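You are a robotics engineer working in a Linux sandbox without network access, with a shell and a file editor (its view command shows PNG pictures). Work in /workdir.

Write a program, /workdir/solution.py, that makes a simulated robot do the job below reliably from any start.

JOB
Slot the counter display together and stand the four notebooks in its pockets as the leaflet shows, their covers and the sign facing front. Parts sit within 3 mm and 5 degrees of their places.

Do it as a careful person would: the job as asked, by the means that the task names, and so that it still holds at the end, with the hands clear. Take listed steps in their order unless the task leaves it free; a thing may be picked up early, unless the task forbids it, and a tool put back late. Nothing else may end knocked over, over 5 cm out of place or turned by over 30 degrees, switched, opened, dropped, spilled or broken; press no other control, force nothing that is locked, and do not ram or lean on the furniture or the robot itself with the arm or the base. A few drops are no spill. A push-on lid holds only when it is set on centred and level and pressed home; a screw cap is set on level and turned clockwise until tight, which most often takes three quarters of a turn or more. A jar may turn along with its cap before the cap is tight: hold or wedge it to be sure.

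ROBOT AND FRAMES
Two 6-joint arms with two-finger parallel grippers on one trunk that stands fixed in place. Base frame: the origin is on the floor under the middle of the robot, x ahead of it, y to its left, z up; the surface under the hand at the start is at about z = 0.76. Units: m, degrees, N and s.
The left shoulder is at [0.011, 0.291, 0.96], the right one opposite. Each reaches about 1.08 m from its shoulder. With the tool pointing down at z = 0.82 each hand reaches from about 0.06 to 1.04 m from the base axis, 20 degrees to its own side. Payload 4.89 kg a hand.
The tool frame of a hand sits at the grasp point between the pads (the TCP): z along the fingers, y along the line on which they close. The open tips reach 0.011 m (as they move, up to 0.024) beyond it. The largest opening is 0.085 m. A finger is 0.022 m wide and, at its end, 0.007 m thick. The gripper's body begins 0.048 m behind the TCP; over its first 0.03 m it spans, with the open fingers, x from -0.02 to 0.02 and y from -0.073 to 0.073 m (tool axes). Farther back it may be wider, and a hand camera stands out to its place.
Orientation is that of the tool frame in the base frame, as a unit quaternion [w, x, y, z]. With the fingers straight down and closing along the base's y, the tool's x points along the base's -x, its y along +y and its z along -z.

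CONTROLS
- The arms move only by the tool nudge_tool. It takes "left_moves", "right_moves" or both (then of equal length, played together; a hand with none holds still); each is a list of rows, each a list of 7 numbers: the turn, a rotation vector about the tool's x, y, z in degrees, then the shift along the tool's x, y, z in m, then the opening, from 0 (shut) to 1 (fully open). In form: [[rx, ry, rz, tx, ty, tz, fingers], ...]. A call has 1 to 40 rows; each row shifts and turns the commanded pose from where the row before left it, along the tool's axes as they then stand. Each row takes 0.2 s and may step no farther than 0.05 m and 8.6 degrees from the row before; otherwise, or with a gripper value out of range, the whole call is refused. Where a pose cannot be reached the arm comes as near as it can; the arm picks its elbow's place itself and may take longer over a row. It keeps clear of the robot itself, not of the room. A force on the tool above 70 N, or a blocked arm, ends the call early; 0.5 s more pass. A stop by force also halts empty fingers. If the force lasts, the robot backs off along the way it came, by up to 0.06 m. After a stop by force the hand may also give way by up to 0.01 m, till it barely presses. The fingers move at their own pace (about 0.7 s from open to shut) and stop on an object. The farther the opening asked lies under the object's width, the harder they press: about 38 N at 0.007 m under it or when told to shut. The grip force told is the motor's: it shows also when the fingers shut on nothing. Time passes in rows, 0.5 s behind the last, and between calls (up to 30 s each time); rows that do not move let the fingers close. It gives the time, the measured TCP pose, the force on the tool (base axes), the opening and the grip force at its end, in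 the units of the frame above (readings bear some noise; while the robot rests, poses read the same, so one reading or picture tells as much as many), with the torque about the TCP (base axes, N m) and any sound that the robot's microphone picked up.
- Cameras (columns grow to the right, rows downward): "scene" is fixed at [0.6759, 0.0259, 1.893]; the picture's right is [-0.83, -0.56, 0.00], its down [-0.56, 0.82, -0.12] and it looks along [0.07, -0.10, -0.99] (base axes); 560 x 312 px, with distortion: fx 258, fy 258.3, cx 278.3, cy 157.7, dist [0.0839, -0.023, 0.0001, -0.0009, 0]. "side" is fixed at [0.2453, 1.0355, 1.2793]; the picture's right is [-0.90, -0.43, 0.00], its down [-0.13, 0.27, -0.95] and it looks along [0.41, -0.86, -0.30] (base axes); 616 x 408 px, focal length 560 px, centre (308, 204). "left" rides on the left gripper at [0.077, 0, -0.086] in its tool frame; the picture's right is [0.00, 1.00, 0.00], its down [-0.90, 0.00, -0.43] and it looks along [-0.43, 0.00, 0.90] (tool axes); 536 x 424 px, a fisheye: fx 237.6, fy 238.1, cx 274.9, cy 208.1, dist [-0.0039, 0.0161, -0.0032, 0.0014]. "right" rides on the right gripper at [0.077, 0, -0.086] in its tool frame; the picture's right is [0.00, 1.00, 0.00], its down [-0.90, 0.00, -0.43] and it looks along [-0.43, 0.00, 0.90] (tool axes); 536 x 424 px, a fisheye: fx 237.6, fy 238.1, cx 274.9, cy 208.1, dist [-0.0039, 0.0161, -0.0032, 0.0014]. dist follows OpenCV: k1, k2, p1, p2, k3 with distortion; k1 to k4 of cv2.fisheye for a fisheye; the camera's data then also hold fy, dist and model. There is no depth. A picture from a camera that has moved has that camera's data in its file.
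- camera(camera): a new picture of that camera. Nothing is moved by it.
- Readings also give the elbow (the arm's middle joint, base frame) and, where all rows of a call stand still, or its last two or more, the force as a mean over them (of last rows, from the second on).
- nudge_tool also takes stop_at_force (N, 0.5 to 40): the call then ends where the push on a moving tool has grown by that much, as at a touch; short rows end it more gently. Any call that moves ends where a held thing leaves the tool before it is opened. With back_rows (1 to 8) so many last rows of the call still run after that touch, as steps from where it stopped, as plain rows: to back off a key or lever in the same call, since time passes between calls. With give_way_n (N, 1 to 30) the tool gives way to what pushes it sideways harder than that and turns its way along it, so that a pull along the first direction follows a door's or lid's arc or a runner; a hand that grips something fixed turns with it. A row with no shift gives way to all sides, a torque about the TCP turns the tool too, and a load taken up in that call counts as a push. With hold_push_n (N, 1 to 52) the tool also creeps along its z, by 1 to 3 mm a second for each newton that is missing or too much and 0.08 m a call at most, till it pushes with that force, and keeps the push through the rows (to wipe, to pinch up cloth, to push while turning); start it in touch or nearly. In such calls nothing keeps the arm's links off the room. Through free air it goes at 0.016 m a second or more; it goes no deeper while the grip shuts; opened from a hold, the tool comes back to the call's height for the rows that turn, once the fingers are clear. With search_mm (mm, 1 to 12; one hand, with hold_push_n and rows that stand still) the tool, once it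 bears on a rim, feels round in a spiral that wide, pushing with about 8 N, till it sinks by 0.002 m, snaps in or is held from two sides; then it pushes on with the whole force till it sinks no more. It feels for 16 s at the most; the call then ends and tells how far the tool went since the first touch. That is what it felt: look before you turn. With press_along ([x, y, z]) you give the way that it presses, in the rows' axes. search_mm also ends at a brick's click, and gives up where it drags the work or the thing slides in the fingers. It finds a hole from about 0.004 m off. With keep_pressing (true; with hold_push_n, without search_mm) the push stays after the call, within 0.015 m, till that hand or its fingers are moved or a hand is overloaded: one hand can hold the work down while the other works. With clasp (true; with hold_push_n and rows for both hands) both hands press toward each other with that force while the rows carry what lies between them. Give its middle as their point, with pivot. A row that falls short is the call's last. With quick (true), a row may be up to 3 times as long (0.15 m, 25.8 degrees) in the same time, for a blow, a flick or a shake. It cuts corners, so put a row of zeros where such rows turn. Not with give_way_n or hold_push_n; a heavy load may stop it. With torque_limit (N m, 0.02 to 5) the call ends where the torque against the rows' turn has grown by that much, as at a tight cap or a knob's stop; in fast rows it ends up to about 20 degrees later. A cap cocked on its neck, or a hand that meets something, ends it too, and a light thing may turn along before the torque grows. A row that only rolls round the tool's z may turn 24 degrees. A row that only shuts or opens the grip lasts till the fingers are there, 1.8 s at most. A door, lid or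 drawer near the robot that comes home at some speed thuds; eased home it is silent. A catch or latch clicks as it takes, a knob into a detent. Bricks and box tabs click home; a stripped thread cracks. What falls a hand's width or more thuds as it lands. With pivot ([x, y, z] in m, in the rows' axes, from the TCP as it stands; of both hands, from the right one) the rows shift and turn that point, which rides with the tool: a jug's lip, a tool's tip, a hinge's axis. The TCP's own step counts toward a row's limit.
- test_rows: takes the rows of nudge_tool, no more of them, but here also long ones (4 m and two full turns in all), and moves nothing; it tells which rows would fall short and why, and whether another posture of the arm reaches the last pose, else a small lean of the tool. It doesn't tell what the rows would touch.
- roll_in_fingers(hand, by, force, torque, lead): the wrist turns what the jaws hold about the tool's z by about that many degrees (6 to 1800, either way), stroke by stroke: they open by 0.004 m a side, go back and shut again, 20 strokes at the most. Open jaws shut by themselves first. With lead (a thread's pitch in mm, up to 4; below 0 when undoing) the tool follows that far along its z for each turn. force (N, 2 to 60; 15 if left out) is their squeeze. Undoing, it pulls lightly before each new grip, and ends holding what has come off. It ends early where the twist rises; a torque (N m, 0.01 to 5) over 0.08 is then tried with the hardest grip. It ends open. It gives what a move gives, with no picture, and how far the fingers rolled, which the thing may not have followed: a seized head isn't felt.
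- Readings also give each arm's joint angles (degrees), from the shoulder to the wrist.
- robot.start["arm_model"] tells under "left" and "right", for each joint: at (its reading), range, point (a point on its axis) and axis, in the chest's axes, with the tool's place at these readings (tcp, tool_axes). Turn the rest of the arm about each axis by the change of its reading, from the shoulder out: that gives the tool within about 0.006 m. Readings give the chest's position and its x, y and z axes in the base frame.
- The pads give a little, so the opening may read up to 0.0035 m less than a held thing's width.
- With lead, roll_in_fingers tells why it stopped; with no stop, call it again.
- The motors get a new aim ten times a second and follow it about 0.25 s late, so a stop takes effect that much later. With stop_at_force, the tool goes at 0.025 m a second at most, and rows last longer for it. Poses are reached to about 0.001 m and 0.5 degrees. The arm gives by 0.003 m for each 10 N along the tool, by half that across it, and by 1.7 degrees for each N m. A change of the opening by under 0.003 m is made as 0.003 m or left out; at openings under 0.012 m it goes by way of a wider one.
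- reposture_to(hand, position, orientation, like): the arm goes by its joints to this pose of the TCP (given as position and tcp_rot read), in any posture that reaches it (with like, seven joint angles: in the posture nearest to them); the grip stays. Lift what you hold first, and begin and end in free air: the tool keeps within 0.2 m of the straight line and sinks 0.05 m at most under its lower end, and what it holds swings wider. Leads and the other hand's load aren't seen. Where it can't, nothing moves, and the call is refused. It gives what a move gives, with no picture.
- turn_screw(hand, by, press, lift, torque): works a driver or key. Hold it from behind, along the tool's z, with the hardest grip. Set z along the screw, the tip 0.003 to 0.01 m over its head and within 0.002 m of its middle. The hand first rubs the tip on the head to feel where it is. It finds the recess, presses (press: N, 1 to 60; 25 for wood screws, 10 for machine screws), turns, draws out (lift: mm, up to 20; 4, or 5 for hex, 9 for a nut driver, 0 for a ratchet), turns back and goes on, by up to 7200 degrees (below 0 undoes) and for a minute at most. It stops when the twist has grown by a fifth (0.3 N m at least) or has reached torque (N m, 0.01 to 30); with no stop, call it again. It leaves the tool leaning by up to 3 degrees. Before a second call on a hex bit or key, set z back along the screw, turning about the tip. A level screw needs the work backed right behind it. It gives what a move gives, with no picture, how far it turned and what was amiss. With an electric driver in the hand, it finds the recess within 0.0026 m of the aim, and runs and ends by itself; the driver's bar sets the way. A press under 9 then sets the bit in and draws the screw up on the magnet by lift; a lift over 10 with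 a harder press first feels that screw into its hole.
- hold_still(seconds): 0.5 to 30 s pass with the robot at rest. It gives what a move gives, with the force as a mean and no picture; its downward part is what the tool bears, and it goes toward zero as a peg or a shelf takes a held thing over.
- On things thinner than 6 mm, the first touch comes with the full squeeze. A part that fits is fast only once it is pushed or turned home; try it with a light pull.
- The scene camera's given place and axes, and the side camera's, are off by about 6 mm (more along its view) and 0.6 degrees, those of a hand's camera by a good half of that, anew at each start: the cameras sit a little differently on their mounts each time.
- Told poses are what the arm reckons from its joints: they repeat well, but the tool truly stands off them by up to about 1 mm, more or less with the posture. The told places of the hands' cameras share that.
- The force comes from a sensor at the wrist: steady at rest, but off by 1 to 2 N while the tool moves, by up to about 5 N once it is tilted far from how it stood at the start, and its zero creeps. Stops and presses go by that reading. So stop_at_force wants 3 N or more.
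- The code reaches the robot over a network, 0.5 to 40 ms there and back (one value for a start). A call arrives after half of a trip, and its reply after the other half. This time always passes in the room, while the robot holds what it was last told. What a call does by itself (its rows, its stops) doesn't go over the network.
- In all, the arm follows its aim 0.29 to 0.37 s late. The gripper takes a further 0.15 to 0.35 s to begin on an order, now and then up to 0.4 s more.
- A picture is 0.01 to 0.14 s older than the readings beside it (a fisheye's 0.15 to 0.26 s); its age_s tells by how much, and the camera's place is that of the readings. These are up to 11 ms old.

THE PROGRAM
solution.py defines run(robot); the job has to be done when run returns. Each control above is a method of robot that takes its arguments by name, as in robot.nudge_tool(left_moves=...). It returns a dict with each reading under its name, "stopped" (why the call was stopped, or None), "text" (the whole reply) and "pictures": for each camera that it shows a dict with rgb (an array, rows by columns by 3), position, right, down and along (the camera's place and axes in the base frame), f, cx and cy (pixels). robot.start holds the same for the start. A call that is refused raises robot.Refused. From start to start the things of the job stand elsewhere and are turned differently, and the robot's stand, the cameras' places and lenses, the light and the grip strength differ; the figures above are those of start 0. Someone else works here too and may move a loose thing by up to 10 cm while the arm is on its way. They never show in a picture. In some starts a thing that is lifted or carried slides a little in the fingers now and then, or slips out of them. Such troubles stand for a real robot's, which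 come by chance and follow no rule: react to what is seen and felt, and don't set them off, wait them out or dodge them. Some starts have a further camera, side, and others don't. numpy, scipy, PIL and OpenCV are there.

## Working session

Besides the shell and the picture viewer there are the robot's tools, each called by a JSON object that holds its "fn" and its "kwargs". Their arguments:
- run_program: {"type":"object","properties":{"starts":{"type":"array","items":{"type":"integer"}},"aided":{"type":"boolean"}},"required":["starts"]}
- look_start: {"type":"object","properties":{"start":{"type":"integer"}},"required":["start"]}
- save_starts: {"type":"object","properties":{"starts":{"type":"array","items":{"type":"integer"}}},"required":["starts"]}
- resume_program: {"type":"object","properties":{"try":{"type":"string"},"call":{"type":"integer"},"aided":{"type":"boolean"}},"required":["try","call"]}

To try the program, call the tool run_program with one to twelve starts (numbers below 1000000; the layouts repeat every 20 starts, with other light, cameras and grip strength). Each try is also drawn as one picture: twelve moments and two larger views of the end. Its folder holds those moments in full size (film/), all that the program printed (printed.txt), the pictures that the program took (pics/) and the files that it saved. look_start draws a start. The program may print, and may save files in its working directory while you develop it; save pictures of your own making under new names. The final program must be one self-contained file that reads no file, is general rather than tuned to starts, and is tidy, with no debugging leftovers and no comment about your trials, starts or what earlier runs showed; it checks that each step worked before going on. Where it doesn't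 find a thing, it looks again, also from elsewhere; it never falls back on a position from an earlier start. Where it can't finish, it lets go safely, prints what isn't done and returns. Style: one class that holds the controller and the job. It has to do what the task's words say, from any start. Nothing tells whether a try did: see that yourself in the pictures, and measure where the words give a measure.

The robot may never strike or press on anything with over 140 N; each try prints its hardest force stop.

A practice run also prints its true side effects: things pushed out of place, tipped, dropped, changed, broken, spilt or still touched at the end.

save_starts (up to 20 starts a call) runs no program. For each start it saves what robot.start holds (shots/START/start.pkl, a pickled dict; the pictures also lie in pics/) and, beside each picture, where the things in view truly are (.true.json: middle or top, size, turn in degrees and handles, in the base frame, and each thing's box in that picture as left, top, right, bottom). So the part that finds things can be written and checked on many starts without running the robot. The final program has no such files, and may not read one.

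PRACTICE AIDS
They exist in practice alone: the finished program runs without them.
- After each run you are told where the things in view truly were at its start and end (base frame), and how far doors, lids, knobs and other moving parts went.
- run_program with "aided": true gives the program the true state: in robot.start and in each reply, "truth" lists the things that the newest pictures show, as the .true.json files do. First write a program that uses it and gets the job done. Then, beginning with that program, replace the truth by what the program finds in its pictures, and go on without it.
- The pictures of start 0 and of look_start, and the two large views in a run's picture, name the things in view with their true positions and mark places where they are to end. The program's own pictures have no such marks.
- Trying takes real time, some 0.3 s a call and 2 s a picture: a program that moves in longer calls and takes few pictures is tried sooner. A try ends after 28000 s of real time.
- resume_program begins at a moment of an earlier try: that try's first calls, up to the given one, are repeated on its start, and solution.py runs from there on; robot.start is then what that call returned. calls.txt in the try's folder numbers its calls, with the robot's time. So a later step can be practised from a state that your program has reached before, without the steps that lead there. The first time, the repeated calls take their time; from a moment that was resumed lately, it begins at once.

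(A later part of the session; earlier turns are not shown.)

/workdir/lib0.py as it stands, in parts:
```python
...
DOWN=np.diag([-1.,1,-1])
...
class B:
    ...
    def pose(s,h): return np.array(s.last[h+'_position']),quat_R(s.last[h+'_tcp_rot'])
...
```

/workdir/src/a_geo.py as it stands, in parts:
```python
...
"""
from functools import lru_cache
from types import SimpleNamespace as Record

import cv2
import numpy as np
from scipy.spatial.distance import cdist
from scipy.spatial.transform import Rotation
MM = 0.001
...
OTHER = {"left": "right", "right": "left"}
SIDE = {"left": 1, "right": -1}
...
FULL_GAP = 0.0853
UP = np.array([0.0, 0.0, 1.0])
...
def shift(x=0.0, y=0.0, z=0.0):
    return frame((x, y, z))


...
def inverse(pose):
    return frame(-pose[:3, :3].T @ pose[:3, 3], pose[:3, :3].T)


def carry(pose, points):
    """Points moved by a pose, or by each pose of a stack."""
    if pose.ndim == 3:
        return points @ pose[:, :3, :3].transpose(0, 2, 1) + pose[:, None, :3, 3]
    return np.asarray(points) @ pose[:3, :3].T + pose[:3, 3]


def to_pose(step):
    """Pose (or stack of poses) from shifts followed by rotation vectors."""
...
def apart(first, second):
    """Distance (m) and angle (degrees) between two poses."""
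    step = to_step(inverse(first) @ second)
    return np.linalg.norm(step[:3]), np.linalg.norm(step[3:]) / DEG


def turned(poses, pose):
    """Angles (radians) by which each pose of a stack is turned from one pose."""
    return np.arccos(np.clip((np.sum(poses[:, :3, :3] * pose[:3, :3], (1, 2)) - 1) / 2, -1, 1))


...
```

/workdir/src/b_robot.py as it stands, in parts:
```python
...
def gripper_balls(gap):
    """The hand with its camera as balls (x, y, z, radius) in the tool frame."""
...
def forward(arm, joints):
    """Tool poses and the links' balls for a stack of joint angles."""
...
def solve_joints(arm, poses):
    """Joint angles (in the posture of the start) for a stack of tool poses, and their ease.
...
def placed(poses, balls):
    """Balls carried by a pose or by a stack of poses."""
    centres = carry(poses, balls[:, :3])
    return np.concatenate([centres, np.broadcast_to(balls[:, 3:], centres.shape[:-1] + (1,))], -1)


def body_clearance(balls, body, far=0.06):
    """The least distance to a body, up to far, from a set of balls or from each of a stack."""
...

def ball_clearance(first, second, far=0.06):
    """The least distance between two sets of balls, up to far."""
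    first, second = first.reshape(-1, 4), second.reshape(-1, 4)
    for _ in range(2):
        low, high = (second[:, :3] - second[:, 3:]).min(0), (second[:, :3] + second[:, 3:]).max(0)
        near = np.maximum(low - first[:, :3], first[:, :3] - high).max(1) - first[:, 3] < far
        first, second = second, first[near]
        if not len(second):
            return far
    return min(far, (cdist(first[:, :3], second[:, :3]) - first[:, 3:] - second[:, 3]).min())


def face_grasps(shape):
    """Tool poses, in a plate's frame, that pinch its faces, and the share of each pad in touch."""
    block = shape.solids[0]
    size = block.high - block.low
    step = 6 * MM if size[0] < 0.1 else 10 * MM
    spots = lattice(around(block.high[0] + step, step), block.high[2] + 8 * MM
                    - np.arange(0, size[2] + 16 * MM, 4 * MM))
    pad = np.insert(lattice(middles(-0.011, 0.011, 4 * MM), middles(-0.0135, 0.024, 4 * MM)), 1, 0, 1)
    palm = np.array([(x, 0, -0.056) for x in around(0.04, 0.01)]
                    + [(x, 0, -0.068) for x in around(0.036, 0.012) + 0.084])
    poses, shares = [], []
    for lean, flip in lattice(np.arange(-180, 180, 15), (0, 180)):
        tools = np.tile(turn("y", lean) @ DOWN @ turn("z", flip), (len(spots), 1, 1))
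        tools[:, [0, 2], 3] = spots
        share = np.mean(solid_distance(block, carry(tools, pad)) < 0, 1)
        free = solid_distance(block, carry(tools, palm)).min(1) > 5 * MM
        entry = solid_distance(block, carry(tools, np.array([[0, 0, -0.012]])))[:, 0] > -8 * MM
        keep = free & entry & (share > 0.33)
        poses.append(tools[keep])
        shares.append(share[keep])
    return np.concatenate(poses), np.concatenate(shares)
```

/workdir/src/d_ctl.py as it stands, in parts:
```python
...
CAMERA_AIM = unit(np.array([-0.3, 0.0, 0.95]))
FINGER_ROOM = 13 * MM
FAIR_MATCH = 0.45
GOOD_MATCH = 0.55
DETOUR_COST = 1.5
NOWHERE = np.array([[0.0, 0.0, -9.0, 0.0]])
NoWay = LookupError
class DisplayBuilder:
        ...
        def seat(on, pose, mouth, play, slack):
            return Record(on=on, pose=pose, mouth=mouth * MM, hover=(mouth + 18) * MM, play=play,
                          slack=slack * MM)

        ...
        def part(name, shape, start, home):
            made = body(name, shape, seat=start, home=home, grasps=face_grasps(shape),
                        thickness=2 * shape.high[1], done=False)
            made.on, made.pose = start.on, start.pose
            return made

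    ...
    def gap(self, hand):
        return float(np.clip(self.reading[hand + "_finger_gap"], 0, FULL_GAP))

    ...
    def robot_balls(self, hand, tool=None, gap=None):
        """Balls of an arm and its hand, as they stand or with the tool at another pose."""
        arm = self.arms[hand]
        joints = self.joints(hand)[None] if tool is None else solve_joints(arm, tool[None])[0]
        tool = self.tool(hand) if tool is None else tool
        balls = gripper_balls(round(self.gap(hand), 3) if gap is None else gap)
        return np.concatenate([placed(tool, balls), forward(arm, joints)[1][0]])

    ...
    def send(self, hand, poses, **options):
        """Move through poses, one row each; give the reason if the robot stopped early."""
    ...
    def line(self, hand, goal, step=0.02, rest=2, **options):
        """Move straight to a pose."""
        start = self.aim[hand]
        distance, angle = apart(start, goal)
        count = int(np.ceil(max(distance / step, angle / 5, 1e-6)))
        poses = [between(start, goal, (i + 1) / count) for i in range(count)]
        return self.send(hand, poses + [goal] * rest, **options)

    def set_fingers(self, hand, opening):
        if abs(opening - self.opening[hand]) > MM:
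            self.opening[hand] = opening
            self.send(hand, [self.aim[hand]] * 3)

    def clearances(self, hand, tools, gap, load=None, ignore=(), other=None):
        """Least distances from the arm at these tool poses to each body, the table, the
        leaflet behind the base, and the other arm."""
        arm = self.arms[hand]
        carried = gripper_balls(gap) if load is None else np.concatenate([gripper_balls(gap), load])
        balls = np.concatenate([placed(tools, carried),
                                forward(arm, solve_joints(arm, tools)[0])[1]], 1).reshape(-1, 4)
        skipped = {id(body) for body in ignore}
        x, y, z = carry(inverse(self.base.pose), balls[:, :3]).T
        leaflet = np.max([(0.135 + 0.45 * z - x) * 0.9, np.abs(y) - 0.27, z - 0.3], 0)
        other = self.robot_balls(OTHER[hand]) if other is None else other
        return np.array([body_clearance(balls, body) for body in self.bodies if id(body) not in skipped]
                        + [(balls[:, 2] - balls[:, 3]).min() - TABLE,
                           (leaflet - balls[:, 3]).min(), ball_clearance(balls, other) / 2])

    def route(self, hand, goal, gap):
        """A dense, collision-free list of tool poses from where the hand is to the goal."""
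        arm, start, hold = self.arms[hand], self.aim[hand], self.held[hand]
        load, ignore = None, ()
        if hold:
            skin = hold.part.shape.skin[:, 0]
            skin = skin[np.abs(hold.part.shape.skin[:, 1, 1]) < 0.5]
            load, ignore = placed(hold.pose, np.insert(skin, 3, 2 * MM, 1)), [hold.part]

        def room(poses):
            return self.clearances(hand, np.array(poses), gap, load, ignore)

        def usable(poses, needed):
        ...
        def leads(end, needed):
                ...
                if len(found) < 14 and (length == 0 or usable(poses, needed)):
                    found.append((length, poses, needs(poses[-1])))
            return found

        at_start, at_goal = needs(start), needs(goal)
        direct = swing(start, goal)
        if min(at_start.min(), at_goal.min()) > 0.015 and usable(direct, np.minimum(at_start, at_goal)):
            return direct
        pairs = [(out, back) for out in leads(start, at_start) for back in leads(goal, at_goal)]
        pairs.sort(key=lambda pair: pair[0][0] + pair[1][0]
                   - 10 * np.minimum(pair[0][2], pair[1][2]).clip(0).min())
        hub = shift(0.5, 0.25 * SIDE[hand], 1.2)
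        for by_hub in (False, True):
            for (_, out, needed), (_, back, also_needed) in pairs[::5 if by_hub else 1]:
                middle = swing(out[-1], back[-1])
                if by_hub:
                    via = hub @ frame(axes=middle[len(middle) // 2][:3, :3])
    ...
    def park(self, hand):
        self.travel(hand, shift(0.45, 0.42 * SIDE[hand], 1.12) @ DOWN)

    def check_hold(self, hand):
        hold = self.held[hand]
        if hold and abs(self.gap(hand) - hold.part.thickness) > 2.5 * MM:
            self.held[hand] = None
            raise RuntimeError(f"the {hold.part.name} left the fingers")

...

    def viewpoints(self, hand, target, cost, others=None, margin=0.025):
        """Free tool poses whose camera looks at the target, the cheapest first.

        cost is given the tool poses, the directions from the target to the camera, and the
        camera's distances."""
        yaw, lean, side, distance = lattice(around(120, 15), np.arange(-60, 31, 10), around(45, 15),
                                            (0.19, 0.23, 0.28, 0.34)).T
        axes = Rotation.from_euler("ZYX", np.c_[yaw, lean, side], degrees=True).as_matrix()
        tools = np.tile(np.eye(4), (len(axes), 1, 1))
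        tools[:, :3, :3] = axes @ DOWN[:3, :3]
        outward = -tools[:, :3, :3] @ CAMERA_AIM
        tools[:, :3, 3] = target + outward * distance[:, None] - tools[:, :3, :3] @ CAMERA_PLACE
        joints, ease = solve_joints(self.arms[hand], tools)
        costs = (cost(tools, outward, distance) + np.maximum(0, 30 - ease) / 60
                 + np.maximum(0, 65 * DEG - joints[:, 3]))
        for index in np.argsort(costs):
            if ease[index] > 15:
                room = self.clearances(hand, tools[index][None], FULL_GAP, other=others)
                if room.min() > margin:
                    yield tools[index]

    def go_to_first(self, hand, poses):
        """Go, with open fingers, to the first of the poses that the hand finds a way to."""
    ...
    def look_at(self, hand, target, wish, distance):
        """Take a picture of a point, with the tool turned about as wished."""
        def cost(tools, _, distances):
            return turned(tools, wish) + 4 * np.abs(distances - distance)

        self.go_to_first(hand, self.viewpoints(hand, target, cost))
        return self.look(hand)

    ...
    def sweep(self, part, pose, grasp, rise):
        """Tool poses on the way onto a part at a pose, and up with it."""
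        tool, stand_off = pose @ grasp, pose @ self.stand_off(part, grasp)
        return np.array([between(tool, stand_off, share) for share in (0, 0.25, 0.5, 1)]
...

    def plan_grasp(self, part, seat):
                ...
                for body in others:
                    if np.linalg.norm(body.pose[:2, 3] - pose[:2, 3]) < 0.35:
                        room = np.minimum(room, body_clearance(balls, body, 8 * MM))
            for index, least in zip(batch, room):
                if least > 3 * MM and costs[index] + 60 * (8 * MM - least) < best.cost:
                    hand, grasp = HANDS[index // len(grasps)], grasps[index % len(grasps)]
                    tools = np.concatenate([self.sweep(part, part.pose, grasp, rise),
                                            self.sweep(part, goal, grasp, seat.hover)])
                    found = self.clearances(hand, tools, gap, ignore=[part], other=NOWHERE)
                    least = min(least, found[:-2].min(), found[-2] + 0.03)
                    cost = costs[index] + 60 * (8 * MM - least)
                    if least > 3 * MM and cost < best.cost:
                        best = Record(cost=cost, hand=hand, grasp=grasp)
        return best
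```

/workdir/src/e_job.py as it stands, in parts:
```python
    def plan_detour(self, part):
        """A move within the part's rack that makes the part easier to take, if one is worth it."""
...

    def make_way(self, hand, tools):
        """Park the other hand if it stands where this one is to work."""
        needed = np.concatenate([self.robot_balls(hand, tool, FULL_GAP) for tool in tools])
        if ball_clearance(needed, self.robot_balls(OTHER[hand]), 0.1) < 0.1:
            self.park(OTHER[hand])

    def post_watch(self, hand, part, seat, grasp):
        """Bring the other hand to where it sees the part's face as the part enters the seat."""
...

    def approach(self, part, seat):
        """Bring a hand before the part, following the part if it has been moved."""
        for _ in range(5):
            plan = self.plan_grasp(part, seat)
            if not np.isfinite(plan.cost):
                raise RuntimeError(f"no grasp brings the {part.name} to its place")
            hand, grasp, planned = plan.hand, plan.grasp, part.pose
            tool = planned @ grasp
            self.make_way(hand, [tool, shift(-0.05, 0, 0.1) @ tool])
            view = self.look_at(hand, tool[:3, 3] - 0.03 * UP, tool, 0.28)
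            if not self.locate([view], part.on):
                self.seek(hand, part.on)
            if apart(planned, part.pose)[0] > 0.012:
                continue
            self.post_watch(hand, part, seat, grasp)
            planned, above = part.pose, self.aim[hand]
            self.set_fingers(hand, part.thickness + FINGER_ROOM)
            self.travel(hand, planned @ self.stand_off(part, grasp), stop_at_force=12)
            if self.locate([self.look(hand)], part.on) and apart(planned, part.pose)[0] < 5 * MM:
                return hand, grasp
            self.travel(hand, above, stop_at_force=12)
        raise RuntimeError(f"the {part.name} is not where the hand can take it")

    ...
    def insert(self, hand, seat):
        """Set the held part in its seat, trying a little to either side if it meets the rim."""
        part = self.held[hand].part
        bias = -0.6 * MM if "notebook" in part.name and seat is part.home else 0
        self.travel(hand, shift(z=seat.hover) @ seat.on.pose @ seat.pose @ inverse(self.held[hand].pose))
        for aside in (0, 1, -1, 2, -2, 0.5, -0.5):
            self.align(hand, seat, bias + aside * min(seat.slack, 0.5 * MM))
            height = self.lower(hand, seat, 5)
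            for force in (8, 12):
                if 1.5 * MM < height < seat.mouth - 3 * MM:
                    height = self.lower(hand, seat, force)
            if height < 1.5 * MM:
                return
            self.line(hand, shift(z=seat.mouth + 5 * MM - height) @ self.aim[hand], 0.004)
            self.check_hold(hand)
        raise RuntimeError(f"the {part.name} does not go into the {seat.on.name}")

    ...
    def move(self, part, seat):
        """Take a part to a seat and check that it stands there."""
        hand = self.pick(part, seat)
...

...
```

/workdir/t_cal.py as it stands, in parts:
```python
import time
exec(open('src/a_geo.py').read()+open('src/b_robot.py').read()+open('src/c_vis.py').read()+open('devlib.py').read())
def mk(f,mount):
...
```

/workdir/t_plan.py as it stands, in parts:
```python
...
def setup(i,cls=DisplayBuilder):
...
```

```bash
cd /workdir; sed -i 's/^DETOUR_COST = 1.5/DETOUR_COST = 0.6/' src/d_ctl.py; export OMP_NUM_THREADS=1 OPENBLAS_NUM_THREADS=1; python3 -m cProfile -o /tmp/prof t_plan.py 9; python3 -c "
import pstats; pstats.Stats('/tmp/prof').sort_stats('cumtime').print_stats(28)" | cut -c1-150 | tail -36
```

```text
9 [ 0.75 -0.03]  R12,-7/0 c0.1| R12,-7/0 c0.1| R6,-15/0 c0.1| L20,0/0 c0.3| L20,3/0 c0.6| [sign L0,0/0 c0.0] L0,3/0 c0.6| R0,0/0f c0.1| R0,0/0f c0.1| R0,0/0f c0.3| R0,0/0f c0.3| L-10,-36/15 c0.3| calls 170 rows 1901 ease 23 117s
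         62299221 function calls (62269774 primitive calls) in 118.074 seconds

   Ordered by: cumulative time
   List reduced from 2322 to 28 due to restriction <28>

   ncalls  tottime  percall  cumtime  percall filename:lineno(function)
    378/1    0.040    0.000  118.075  118.075 {built-in method builtins.exec}
        1    0.001    0.001  118.075  118.075 t_plan.py:1(<module>)
       12    0.000    0.000  105.794    8.816 <string>:1346(move)
       53    0.022    0.000   98.587    1.860 <string>:919(travel)
       52    0.006    0.000   97.214    1.870 <string>:863(route)
      390    1.095    0.003   95.616    0.245 <string>:890(leads)
    15853    1.307    0.000   87.034    0.005 <string>:848(clearances)
    14286    0.069    0.000   81.662    0.006 <string>:872(room)
     9435    0.180    0.000   77.760    0.008 <string>:875(usable)
       12    0.001    0.000   69.037    5.753 <string>:1311(insert)
    27766    3.438    0.000   37.343    0.001 <string>:352(solve_joints)
       12    0.000    0.000   36.537    3.045 t_plan.py:25(pick)
       12    0.001    0.000   36.537    3.045 <string>:1241(pick)
       12    0.002    0.000   36.066    3.006 <string>:1199(approach)
   234141   16.555    0.000   32.665    0.000 <string>:398(body_clearance)
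    15865    6.472    0.000   18.738    0.001 <string>:410(ball_clearance)
     5172    0.042    0.000   16.284    0.003 <string>:880(needs)
   194362    2.550    0.000   15.984    0.000 <string>:342(angle_about)
    30368    3.547    0.000   15.185    0.001 <string>:319(forward)
    55532    1.003    0.000   12.369    0.000 <string>:360(heading)
   464807   10.406    0.000   10.549    0.000 <string>:47(carry)
       45    0.311    0.007    9.453    0.210 <string>:1117(plan_grasp)
    14382    0.188    0.000    8.746    0.001 <string>:794(robot_balls)
  1834883    8.645    0.000    8.645    0.000 {method 'reduce' of 'numpy.ufunc' objects}
       24    0.000    0.000    8.522    0.355 <string>:978(go_to_first)
```

```bash
cd /workdir; python3 - <<'E'
s=open('src/d_ctl.py').read()
s=s.replace("pairs = [(out, back) for out in leads(start, at_start) for back in leads(goal, at_goal)]","pairs = list(product(leads(start, at_start), leads(goal, at_goal)))")
s=s.replace("        load, ignore = None, ()\n","        load, ignore, other = None, (), self.robot_balls(OTHER[hand])\n")
s=s.replace("return self.clearances(hand, np.array(poses), gap, load, ignore)","return self.clearances(hand, np.array(poses), gap, load, ignore, other)")
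open('src/d_ctl.py','w').write(s)
s=open('src/a_geo.py').read()
s=s.replace("from functools import lru_cache\n","from functools import lru_cache\nfrom itertools import product\n")
open('src/a_geo.py','w').write(s)
E
export OMP_NUM_THREADS=1 OPENBLAS_NUM_THREADS=1; (timeout 550 python3 -u t_plan.py 0 1 2 3 4 5 6 7 8 9 > /tmp/a.txt 2>&1 &  timeout 550 python3 -u t_plan.py 10 11 12 13 14 15 16 17 18 19 > /tmp/b.txt 2>&1; wait); cat /tmp/a.txt /tmp/b.txt
```

```text
0 [ 0.85 -0.08]  R12,-7/15 c0.3| R12,-7/0 c0.2| R6,-15/0 c0.1| L-30,0/15 c0.6| L10,3/30 c1.1| L-110,3/45 c1.8| R0,0/0f c0.1| R0,-7/-15f c0.2| R0,0/-15 c0.5| R0,0/-30 c0.6| L-100,-60/45 c1.0| calls 156 rows 1806 ease 6 40s
1 [ 0.75 -0.03]  R12,-7/0 c0.1| R12,-7/0 c0.1| R6,-15/0 c0.1| L20,0/0 c0.3| L20,3/0 c0.7| [sign L0,-47/0f c0.3] L0,3/0 c0.6| R0,-7/0f c0.1| R0,-7/0f c0.1| R0,0/0f c0.2| R0,0/0f c0.2| L-10,-36/15 c0.3| calls 171 rows 2020 ease 19 31s
2 [ 0.8  -0.08]  R6,-11/0 c0.2| R12,-7/0 c0.1| R6,-15/0 c0.1| L-20,0/0 c0.3| L-50,3/0 c0.8| [sign L0,-47/0 c0.1] L-30,3/15 c1.0| R0,0/0f c0.1| R0,0/0f c0.1| R0,0/0f c0.3| R0,0/-15f c0.5| R10,-11/-30f c0.6| FAIL sign the right hand finds no free way calls 163 rows 1838 ease 10 37s
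3 [0.75 0.02]  R12,-7/15 c0.3| R12,-7/0 c0.1| R6,-15/0 c0.1| L20,0/0 c0.4| L20,3/0 c0.7| [sign L0,-47/0f c0.3] L0,3/0 c0.6| R0,0/0 c0.1| R0,-11/0f c0.1| R0,0/0 c0.3| R12,0/0f c0.8| L-30,-47/0 c0.2| calls 172 rows 2061 ease 15 38s
4 [0.8  0.07]  L12,-7/0 c0.3| R12,-7/15 c0.3| R6,-15/0 c0.1| L-20,0/0f c0.4| L-20,3/0f c0.7| [sign L0,-47/0f c0.2] L0,3/0f c0.6| R0,-7/-15f c0.2| R0,-4/-30f c0.3| R0,0/-30f c0.6| R0,0/-45 c0.8| L0,-19/30f c0.3| calls 172 rows 2087 ease 10 44s
5 [ 0.8  -0.03]  R12,-7/15 c0.3| R12,-7/0 c0.1| R6,-15/0 c0.1| L20,0/0 c0.3| L-20,3/0 c0.6| [sign L0,0/0 c0.0] L-50,3/0 c0.8| R0,0/0 c0.1| R0,-11/0 c0.6| FAIL red notebook the right hand finds no free way calls 122 rows 1274 ease 9 20s
6 [0.75 0.02]  R12,-7/15 c0.3| R12,-7/0 c0.1| R6,-15/0 c0.1| L20,0/0 c0.3| L20,3/0 c0.7| [sign L0,0/0 c0.1] L0,3/0 c0.6| R0,-7/0f c0.1| R0,-11/0f c0.1| R0,0/0f c0.3| R0,0/-15f c0.5| L-30,-47/0 c0.2| calls 170 rows 1905 ease 15 25s
7 [0.7  0.12]  R12,-7/15 c0.3| R12,-7/0 c0.1| R6,-15/0 c0.1| L20,0/0 c0.4| L20,3/0 c0.7| [sign L0,-47/0f c0.1] L0,3/0 c0.6| R0,0/0f c0.1| R0,-4/-15f c0.2| R0,0/0f c0.2| R0,0/-15f c0.6| L0,0/0f c0.1| calls 171 rows 1985 ease 24 32s
8 [0.85 0.12]  L0,-19/15 c0.6| R0,-19/30 c0.4| R6,-15/15 c0.2| L20,0/0 c0.3| L20,3/0 c0.6| [sign L0,0/0 c0.1] L-10,3/0 c0.6| R0,-7/-30f c0.4| R6,-4/-45 c1.0| R0,0/-45f c0.7| [orange notebook R0,0/0f c0.1] L0,0/45 c0.9| L0,-4/45f c0.6| calls 187 rows 2189 ease 14 36s
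9 [ 0.75 -0.03]  R12,-7/0 c0.1| R12,-7/0 c0.1| R6,-15/0 c0.1| L20,0/0 c0.3| L20,3/0 c0.6| [sign L0,0/0 c0.0] L0,3/0 c0.6| R0,0/0f c0.1| R0,0/0f c0.1| R0,0/0f c0.3| R0,0/0f c0.3| L-10,-36/15 c0.3| calls 170 rows 1901 ease 23 29s
10 [0.8  0.02]  R0,-19/15 c0.4| R6,-11/0 c0.2| R6,-15/0 c0.1| L20,0/0 c0.3| L20,3/0 c0.6| [sign L0,0/0 c0.0] L0,3/0 c0.6| R0,0/0 c0.1| R0,-7/-15f c0.3| R0,0/-15 c0.5| R0,0/-30 c0.6| L-20,-19/30 c0.4| calls 170 rows 1906 ease 17 32s
11 [ 0.75 -0.03]  R12,-7/0 c0.1| R12,-7/0 c0.1| R6,-15/0 c0.1| L20,0/0 c0.3| L20,3/0 c0.6| [sign L0,0/0 c0.0] L0,3/0 c0.6| R0,0/0 c0.1| R0,0/0f c0.1| R0,0/0 c0.3| R0,0/0f c0.3| L-10,-36/15 c0.3| calls 171 rows 1984 ease 13 37s
12 [0.75 0.07]  R12,-7/15 c0.3| R12,-7/0 c0.1| R12,-7/0 c0.1| L20,0/0 c0.4| L20,3/0 c0.7| [sign L0,-47/0f c0.3] L0,3/0 c0.6| R0,0/0f c0.1| R0,-4/-15f c0.2| R0,0/0f c0.3| R0,0/-30f c0.6| L0,-32/0 c0.1| calls 170 rows 1997 ease 18 47s
13 [0.7  0.12]  R12,-7/15 c0.3| R12,-7/0 c0.1| R6,-15/0 c0.1| L20,0/0 c0.3| L20,3/0 c0.7| [sign L0,0/0 c0.1] L0,3/0 c0.6| R0,0/0f c0.1| R0,-4/-15f c0.2| R0,0/0f c0.2| R0,0/-15f c0.6| L0,0/0 c0.1| calls 170 rows 1901 ease 24 27s
14 [0.75 0.02]  R0,-19/30 c0.4| R12,-7/0 c0.1| R6,-15/0 c0.1| L-20,0/0f c0.4| L-20,3/0f c0.7| [sign L0,-47/0f c0.2] L0,3/0f c0.6| R0,0/0f c0.1| R0,-11/0f c0.1| R0,0/0f c0.2| R0,0/-15f c0.5| L0,-36/15f c0.2| calls 170 rows 1966 ease 10 33s
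15 [0.75 0.02]  R0,-15/45 c0.5| R12,-7/0 c0.1| R6,-15/0 c0.1| L20,0/0 c0.4| L20,3/0 c0.7| [sign L0,-47/0f c0.2] L0,3/0 c0.6| R0,0/0f c0.1| R0,-11/0f c0.1| R0,0/0f c0.3| R0,0/-15f c0.5| L0,-11/15f c0.2| calls 170 rows 2011 ease 13 31s
16 [0.85 0.07]  R0,-19/45 c0.4| R0,-19/30 c0.4| R6,-15/15 c0.2| L20,0/0 c0.3| L-20,3/0 c0.7| [sign L0,-47/0 c0.1] L-60,3/0 c0.8| R0,-4/-30 c0.4| R0,-4/-45 c0.6| R0,0/-45 c0.7| R-12,0/-45 c1.8| FAIL orange notebook the right hand finds no free way calls 144 rows 1600 ease 19 23s
17 [0.7  0.12]  R12,-7/15 c0.3| R12,-7/0 c0.1| R12,-7/0 c0.2| L-20,0/0f c0.4| L-20,3/0f c0.7| [sign L0,-47/0f c0.2] L0,3/0f c0.6| R0,0/0f c0.0| R0,-4/-15f c0.2| R0,0/0f c0.2| R0,0/-15f c0.6| L0,0/0f c0.1| calls 170 rows 1952 ease 24 34s
18 [0.8  0.02]  R0,-19/15 c0.4| R6,-11/0 c0.2| R6,-15/0 c0.1| L20,0/0 c0.3| L20,3/0 c0.7| [sign L0,0/0 c0.1] L0,3/0 c0.6| R0,-7/0f c0.1| R0,-7/-15f c0.2| R0,0/-15f c0.5| R0,0/-30f c0.6| L-10,-19/30f c0.4| calls 170 rows 1960 ease 17 27s
19 [ 0.8  -0.03]  R12,-7/15 c0.3| R12,-7/0 c0.1| R6,-15/0 c0.1| L20,0/0 c0.3| L-20,3/0 c0.7| FAIL medium panel the left hand finds no free way calls 67 rows 651 ease 37 17s
```

```bash
cd /workdir; cat > t_p4.py <<'E'
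exec(open('t_plan.py').read().split("if __name__")[0])
class B2(Blind):
    def route(s,h,goal,gap):
        try: return super().route(h,goal,gap)
        except LookupError:
            hold=s.held[h]; load=None; ign=()
            if hold:
                skin=hold.part.shape.skin[:,0]; load=placed(hold.pose,np.insert(skin,3,2*MM,1)); ign=[hold.part]
            names=[b.name for b in s.bodies if not(hold and b is hold.part)]+['table','leaflet','other']
            print('NOWAY',h,hold and hold.part.name)
            for n,T in (('start',s.aim[h]),('goal',goal)):
                c=s.clearances(h,T[None],gap,load,ign); q,e=solve_joints(s.arms[h],T[None])
                print('  ',n,T[:3,3],'q',(q[0]/DEG).round(),'ease',e,{names[k]:round(c[k]*1e3) for k in np.argsort(c)[:4]}, 'up',[int(solve_joints(s.arms[h],(shift(z=z)@T)[None])[1][0]) for z in (.03,.06,.1,.15,.2)])
            print('   other',s.aim[OTHER[h]][:3,3],[ (b.name,b.pose[:2,3]) for b in s.racks])
            raise
for i in map(int,sys.argv[1:]):
    J=setup(i,B2); print(i)
    try:
        for h in HANDS: J.line(h,shift(0.58,0.24*SIDE[h],1.15)@DOWN)
        for h in HANDS: J.park(h)
        for p in J.parts:
            d=J.plan_detour(p)
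            if d.mover: J.move(d.mover,d.seat)
            J.move(p,p.home)
    except (RuntimeError,LookupError) as ex: print(' FAIL',p.name,ex)
E
export OMP_NUM_THREADS=1 OPENBLAS_NUM_THREADS=1; (python3 -u t_p4.py 2 19 > /tmp/a.txt 2>&1 & python3 -u t_p4.py 5 16 > /tmp/b.txt 2>&1; wait); cat /tmp/a.txt /tmp/b.txt
```

```text
2
NOWAY right sign
   start [0.72 0.21 1.02] q [ 28.  53.  37. 103.  62. -65.] ease [35.16] {'panel rack': 16, 'other': 16, 'table': 46, 'notebook rack': 60} up [30, 24, 10, -1, -1]
   goal [ 0.83 -0.09  1.09] q [  6.  44.  41.  89.  60. -84.] ease [39.47] {'right cheek': 17, 'left cheek': 17, 'middle cheek': 17, 'tall panel': 24} up [33, 26, 9, -1, -1]
   other [ 0.73 -0.06  0.96] [('panel rack', array([0.79, 0.23])), ('notebook rack', array([ 0.74, -0.46])), ('cheek rack', array([ 0.76, -0.31]))]
 FAIL sign the right hand finds no free way
19
NOWAY left medium panel
   start [0.67 0.28 0.89] q [  0.  25.  98. 123.  90. -90.] ease [65.76] {'panel rack': 16, 'other': 30, 'sign': 33, 'tall panel': 34} up [67, 69, 73, 77, 77]
   goal [ 0.78 -0.01  0.94] q [ 22.  53.  41.  95.  90. -68.] ease [39.31] {'right cheek': 14, 'left cheek': 14, 'middle cheek': 14, 'low panel': 24} up [35, 30, 21, -1, -1]
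   other [ 0.68 -0.09  0.98] [('panel rack', array([0.69, 0.26])), ('notebook rack', array([ 0.78, -0.42])), ('cheek rack', array([ 0.73, -0.25]))]
 FAIL medium panel the left hand finds no free way
5
NOWAY right red notebook
   start [ 0.93 -0.4   0.95] q [-7. 61. 25. 86. 90. 65.] ease [22.53] {'notebook rack': 16, 'other': 30, 'purple notebook': 40, 'orange notebook': 40} up [15, -1, -1, -1, -1]
   goal [0.78 0.02 1.01] q [ 22.  53.  31.  84.  90. 112.] ease [28.92] {'green notebook': 7, 'tall panel': 16, 'medium panel': 17, 'middle cheek': 21} up [22, 10, -1, -1, -1]
   other [0.66 0.07 1.  ] [('panel rack', array([0.79, 0.3 ])), ('notebook rack', array([ 0.91, -0.4 ])), ('cheek rack', array([ 0.67, -0.22]))]
 FAIL red notebook the right hand finds no free way
16
NOWAY right None
   start [ 0.9  -0.39  1.04] q [-16.  48.  42.  88.  57.  62.] ease [39.54] {'other': 30, 'base': 60, 'notebook rack': 60, 'panel rack': 60} up [34, 28, 16, -1, -1]
   goal [ 0.93 -0.33  0.95] q [-14.  75.   3.  58.  49.  62.] ease [1.39] {'orange notebook': 15, 'other': 30, 'notebook rack': 60, 'base': 60} up [-1, -1, -1, -1, -1]
   other [0.72 0.17 1.02] [('panel rack', array([0.82, 0.35])), ('notebook rack', array([ 0.86, -0.32])), ('cheek rack', array([ 0.89, -0.15]))]
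 FAIL orange notebook the right hand finds no free way
```

```bash
cd /workdir; python3 - <<'E'
s=open('src/b_robot.py').read()
a=s.index('def ball_clearance'); b=s.index('def face_grasps')
s=s[:a]+'''def ball_clearance(balls, others, far=0.06):
    """The least distance to other balls, up to far, from a set of balls or from each of a stack."""
    def near(first, second):
        low, high = (second[:, :3] - second[:, 3:]).min(0), (second[:, :3] + second[:, 3:]).max(0)
        return np.maximum(low - first[..., :3], first[..., :3] - high).max(-1) - first[..., 3] < far

    room = np.full(balls.shape[:-1], far)
    others = others[near(others, balls.reshape(-1, 4))]
    close = near(balls, others) if len(others) else False
    if np.any(close):
        distances = (cdist(balls[close][:, :3], others[:, :3]) - others[:, 3]).min(1)
        room[close] = np.minimum(far, distances - balls[close][:, 3])
    return room.min(-1)


def shortest_way(nodes, free_between):
    """The cheapest chain of free edges from the first node to the second, or None."""
    lengths = cdist(nodes, nodes)
    costs, checked = lengths + lengths ** 2 + 0.03, set()
    for _ in range(250):
        before = dijkstra(costs, indices=1, return_predecessors=True)[1]
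        if before[0] < 0:
            break
        chain = [0]
        while chain[-1] != 1:
            chain.append(before[chain[-1]])
        for i, j in zip(chain, chain[1:]):
            if (i, j) not in checked and not free_between(i, j):
                costs[i, j] = costs[j, i] = 0
                break
            checked.add((i, j))
        else:
            return chain
    return None


'''+s[b:]
open('src/b_robot.py','w').write(s)
s=open('src/a_geo.py').read()
s=s.replace("from itertools import product\n","").replace("from scipy.spatial.distance","from scipy.sparse.csgraph import dijkstra\nfrom scipy.spatial.distance")
open('src/a_geo.py','w').write(s)

s=open('src/d_ctl.py').read()
a=s.index('    def clearances(self'); b=s.index('    def check_hold')
s=s[:a]+'''    def clearances(self, hand, joints, gap, other, ignore=None):
        """For each set of joint angles, the distances from the arm and its load to each body,
        the table, the leaflet behind the base, and the other arm's balls."""
        carried, hold = gripper_balls(gap), self.held[hand]
        if hold:
            rim = hold.part.shape.skin[np.abs(hold.part.shape.skin[:, 1, 1]) < 0.5, 0]
            points = np.concatenate([rim[::2], hold.part.shape.skin[::23, 0]])
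            carried, ignore = np.r_[carried, placed(hold.pose, np.insert(points, 3, 2 * MM, 1))], hold.part
        tools, links = forward(self.arms[hand], joints)
        balls = np.concatenate([placed(tools, carried), links], 1)
        x, y, z = np.moveaxis(carry(inverse(self.base.pose), balls[..., :3]), -1, 0)
        leaflet = np.max([(0.135 + 0.45 * z - x) * 0.9, np.abs(y) - 0.27, z - 0.3], 0)
        return np.stack([body_clearance(balls, body) for body in self.bodies if body is not ignore]
                        + [(z - balls[..., 3]).min(1), (leaflet - balls[..., 3]).min(1),
                           ball_clearance(balls, other) / 2], 1)

    def route(self, hand, goal, gap):
        """Joint angles of the corners of a free way from where the hand is to the goal.

        The way keeps a margin from everything, which may shrink toward an end that is tight."""
        arm, other = self.arms[hand], self.robot_balls(OTHER[hand])
        poses = np.array([self.aim[hand], goal])
        ends = solve_joints(arm, poses)[0]
        at_ends = self.clearances(hand, ends, gap, other)
        at_ends -= 0.2 * np.abs(at_ends) + MM

        def free(joints):
            away = cdist(forward(arm, joints)[0][:, :3, 3], poses[:, :3, 3])
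            needed = np.minimum(0.02, (at_ends + 0.08 * away[..., None]).min(1))
            return np.all(self.clearances(hand, joints, gap, other) >= needed, 1)

        def free_between(i, j):
            count = 2 + int(np.linalg.norm((nodes[i] - nodes[j]) * LEVERS) / 0.008)
            line = np.linspace(nodes[i], nodes[j], count)
            return free(line[count // 8::4]).all() and free(line).all()

        nodes, chance = ends, np.random.default_rng(0)
        for count in (0, 150, 400, 900):
            share = np.clip(chance.uniform(-0.6, 1.6, (count, 1)), 0, 1)
            size = chance.uniform(0.1, 1, (count, 1))
            samples = forward(arm, ends[0] + share * (ends[1] - ends[0]))[0]
            ways = chance.normal((-0.04, 0, 0.08), (0.1, 0.12, 0.07), (count, 3))
            samples[:, :3, 3] += size * ways * (chance.random((count, 3)) < (0.6, 0.6, 0.9))
            turns = chance.normal(0, 0.3, (count, 3)) * size * (chance.random((count, 1)) < 0.4)
            if count:
                joints, ease = solve_joints(arm, samples @ to_pose(np.c_[0 * turns, turns]))
                joints = joints[ease > 8]
                nodes = np.r_[ends, joints[free(joints)]]
            chain = shortest_way(nodes * LEVERS, free_between)
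            if chain:
                return nodes[chain]
        raise NoWay(f"the {hand} hand finds no free way")

    def travel(self, hand, goal, opening=None, **options):
        """Move round obstacles to a pose, slowing at the corners and setting the fingers on the way."""
        opening = self.opening[hand] if opening is None else opening
        pace = 0.025 if self.held[hand] else 0.036
        for _ in range(3):
            distance, angle = apart(self.aim[hand], goal)
            if distance < 0.5 * MM and angle < 0.2:
                break
            corners = self.route(hand, goal, round(max(self.gap(hand), opening), 3))
            poses = []
            for first, last in zip(corners, corners[1:]):
                fine = forward(self.arms[hand], np.linspace(first, last, 9))[0]
                distance, angle = np.max(list(map(apart, fine[:-1], fine[1:])), 0) * 8
                count = int(max(distance / pace, angle / 6)) + 4
                speeds = np.minimum(3, np.minimum(np.arange(count) + 0.5, count - 0.5 - np.arange(count)))
                shares = np.cumsum(speeds)[:, None] / speeds.sum()
                poses += list(forward(self.arms[hand], first + shares * (last - first))[0])
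            self.opening[hand] = opening
            stopped = self.send(hand, poses + [goal] * 3, **options)
            self.check_hold(hand)
            if stopped:
                raise RuntimeError(f"the {hand} hand was stopped on its way: {stopped}")
        if apart(self.aim[hand], goal)[0] > 5 * MM:
            raise NoWay(f"the {hand} hand does not reach its goal")
        self.set_fingers(hand, opening)

    def park(self, hand):
        self.travel(hand, shift(0.45, 0.36 * SIDE[hand], 1.12) @ DOWN)

'''+s[b:]
s=s.replace("FINGER_ROOM = 13 * MM\n","LEVERS = np.array([0.8, 0.7, 0.5, 0.35, 0.3, 0.15])\nFINGER_ROOM = 13 * MM\n")
s=s.replace('''            if ease[index] > 15:
                room = self.clearances(hand, tools[index][None], FULL_GAP, other=others)
                if room.min() > margin:
                    yield tools[index]
''','''            if ease[index] > 15 and self.clearances(hand, joints[index][None], FULL_GAP, others).min() > 0.025:
                yield tools[index]
''')
s=s.replace("def viewpoints(self, hand, target, cost, others=None, margin=0.025):","def viewpoints(self, hand, target, cost, others):")
s=s.replace("self.go_to_first(hand, self.viewpoints(hand, target, cost))","self.go_to_first(hand, self.viewpoints(hand, target, cost, self.robot_balls(OTHER[hand])))")
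s=s.replace('''                    found = self.clearances(hand, tools, gap, ignore=[part], other=NOWHERE)
                    least = min(least, found[:-2].min(), found[-2] + 0.03)
                    cost = costs[index] + 60 * (8 * MM - least)
                    if least > 3 * MM and cost < best.cost:''','''                    joints, ease = solve_joints(self.arms[hand], tools)
                    found = self.clearances(hand, joints, gap, NOWHERE, part).min(0)
                    least = min(least, found[:-2].min(), found[-2] + 0.03)
                    cost = costs[index] + 60 * (8 * MM - least)
                    if least > 3 * MM and ease.min() > 10 and cost < best.cost:''')
open('src/d_ctl.py','w').write(s)

s=open('src/e_job.py').read()
a=s.index('    def make_way'); b=s.index('    def approach')
s=s[:a]+'''    def post_watch(self, hand, seat):
        """Bring the other hand to where it sees the held part's face as the part enters the seat."""
        hold, goal = self.held[hand], seat.on.pose @ seat.pose
        tools = self.sweep(hold.part, goal, inverse(hold.pose), seat.hover)[[0, 3, 6]]
        others = np.concatenate([self.robot_balls(hand, tool) for tool in tools])

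        def cost(tools, outward, distances):
            return (2 * np.abs(outward[:, 2] - 0.55) + 3 * np.maximum(0, 0.7 - np.abs(outward @ goal[:3, 1]))
                    + 4 * np.abs(distances - 0.23) + 0.3 * turned(tools, DOWN))

        target = goal[:3, 3] + UP * (seat.mouth + 0.01)
        self.go_to_first(OTHER[hand], self.viewpoints(OTHER[hand], target, cost, others))

'''+s[b:]
s=s.replace("            self.make_way(hand, [tool, shift(-0.05, 0, 0.1) @ tool])\n","            self.park(OTHER[hand])\n")
s=s.replace("            self.post_watch(hand, part, seat, grasp)\n","")
s=s.replace("""@ inverse(self.held[hand].pose))
        for aside""","""@ inverse(self.held[hand].pose))
        self.post_watch(hand, seat)
        for aside""")
open('src/e_job.py','w').write(s)
E
export OMP_NUM_THREADS=1 OPENBLAS_NUM_THREADS=1; (timeout 550 python3 -u t_plan.py 0 1 2 3 4 5 6 7 8 9 > /tmp/a.txt 2>&1 &  timeout 550 python3 -u t_plan.py 10 11 12 13 14 15 16 17 18 19 > /tmp/b.txt 2>&1; wait); cat /tmp/a.txt /tmp/b.txt
```

```text
0 [ 0.85 -0.08]  R12,-7/15 c0.3| R12,-7/0 c0.2| R6,-15/0 c0.1| L-30,0/15 c0.6| L10,3/30 c1.1| L-110,3/45 c1.8| R0,0/0f c0.1| R0,-7/-15f c0.2| R0,0/-15 c0.5| R0,0/-30 c0.6| L-100,-60/45 c1.0| calls 165 rows 2192 ease 32 16s
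1 [ 0.75 -0.03]  R12,-7/0 c0.1| R12,-7/0 c0.1| R6,-15/0 c0.1| L20,0/0 c0.3| L20,3/0 c0.7| [sign L0,-47/0f c0.3] FAIL tall panel the left hand finds no free way calls 85 rows 998 ease 38 18s
2 [ 0.8  -0.08]  R6,-11/0 c0.2| R12,-7/0 c0.1| R6,-15/0 c0.1| L-20,0/0 c0.3| L-50,3/0 c0.8| [sign L0,-47/0 c0.1] FAIL tall panel the left hand finds no free way calls 84 rows 968 ease 32 16s
3 [0.75 0.02]  R12,-7/15 c0.3| R12,-7/0 c0.1| R6,-15/0 c0.1| L20,0/0 c0.4| L20,3/0 c0.7| [sign L0,-47/0f c0.3] FAIL tall panel the left hand finds no free way calls 87 rows 1104 ease 38 18s
4 [0.8  0.07]  L12,-7/0 c0.3| R12,-7/15 c0.3| R6,-15/0 c0.1| L-20,0/0f c0.4| L-20,3/0f c0.7| FAIL medium panel the left hand finds no free way calls 72 rows 886 ease 37 17s
5 [ 0.8  -0.03]  R12,-7/15 c0.3| R12,-7/0 c0.1| R6,-15/0 c0.1| L20,0/0 c0.3| L-20,3/0 c0.6| [sign L0,0/0 c0.0] FAIL tall panel the left hand finds no free way calls 84 rows 939 ease 38 15s
6 [0.75 0.02]  R12,-7/15 c0.3| R12,-7/0 c0.1| R6,-15/0 c0.1| L20,0/0 c0.3| L20,3/0 c0.7| [sign L0,0/0 c0.1] FAIL tall panel the left hand finds no free way calls 84 rows 935 ease 36 17s
7 [0.7  0.12]  R12,-7/15 c0.3| R12,-7/0 c0.1| R6,-15/0 c0.1| L20,0/0 c0.4| L20,3/0 c0.7| [sign L0,-47/0f c0.1] FAIL tall panel the left hand finds no free way calls 85 rows 1047 ease 34 19s
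8 [0.85 0.12]  L0,-19/15 c0.6| R0,-19/30 c0.4| R6,-15/15 c0.2| L20,0/0 c0.3| L20,3/0 c0.6| [sign L0,0/0 c0.1] FAIL tall panel the left hand finds no free way calls 84 rows 965 ease 30 19s
9 [ 0.75 -0.03]  R12,-7/0 c0.1| R12,-7/0 c0.1| R6,-15/0 c0.1| L20,0/0 c0.3| L20,3/0 c0.6| [sign L0,0/0 c0.0] FAIL tall panel the left hand finds no free way calls 84 rows 917 ease 38 12s
10 [0.8  0.02]  R0,-19/15 c0.4| R6,-11/0 c0.2| R6,-15/0 c0.1| L20,0/0 c0.3| L20,3/0 c0.6| [sign L0,0/0 c0.0] FAIL tall panel the left hand finds no free way calls 84 rows 935 ease 30 18s
11 [ 0.75 -0.03]  R12,-7/0 c0.1| R12,-7/0 c0.1| R6,-15/0 c0.1| L20,0/0 c0.3| L20,3/0 c0.6| [sign L0,0/0 c0.0] FAIL tall panel the left hand finds no free way calls 84 rows 964 ease 38 18s
12 [0.75 0.07]  R12,-7/15 c0.3| R12,-7/0 c0.1| R12,-7/0 c0.1| L20,0/0 c0.4| L20,3/0 c0.7| [sign L0,-47/0f c0.3] FAIL tall panel the left hand finds no free way calls 87 rows 1045 ease 31 20s
13 [0.7  0.12]  R12,-7/15 c0.3| R12,-7/0 c0.1| R6,-15/0 c0.1| L20,0/0 c0.3| L20,3/0 c0.7| [sign L0,0/0 c0.1] FAIL tall panel the left hand finds no free way calls 84 rows 939 ease 31 17s
14 [0.75 0.02]  R0,-19/30 c0.4| R12,-7/0 c0.1| R6,-15/0 c0.1| L-20,0/0f c0.4| L-20,3/0f c0.7| [sign L0,-47/0f c0.2] FAIL tall panel the left hand finds no free way calls 84 rows 998 ease 32 18s
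15 [0.75 0.02]  R0,-15/45 c0.5| R12,-7/0 c0.1| R6,-15/0 c0.1| L-20,0/0f c0.4| L20,3/0 c0.7| [sign L0,-47/0f c0.2] FAIL tall panel the left hand finds no free way calls 86 rows 1040 ease 31 19s
16 [0.85 0.07]  R0,-19/45 c0.4| R0,-19/30 c0.4| R6,-15/15 c0.2| L20,0/0 c0.3| L-20,3/0 c0.7| [sign L0,-47/0 c0.1] FAIL tall panel the left hand finds no free way calls 84 rows 967 ease 26 17s
17 [0.7  0.12]  R12,-7/15 c0.3| R12,-7/0 c0.1| R12,-7/0 c0.2| L-20,0/0f c0.4| FAIL low panel the left hand finds no free way calls 58 rows 644 ease 31 25s
18 [0.8  0.02]  R0,-19/15 c0.4| R6,-11/0 c0.2| R6,-15/0 c0.1| L20,0/0 c0.3| L20,3/0 c0.7| [sign L0,0/0 c0.1] FAIL tall panel the left hand finds no free way calls 84 rows 974 ease 35 14s
19 [ 0.8  -0.03]  R12,-7/15 c0.3| R12,-7/0 c0.1| R6,-15/0 c0.1| L20,0/0 c0.3| L-20,3/0 c0.7| [sign L0,0/0 c0.3] FAIL tall panel the left hand finds no free way calls 86 rows 1038 ease 39 12s
```

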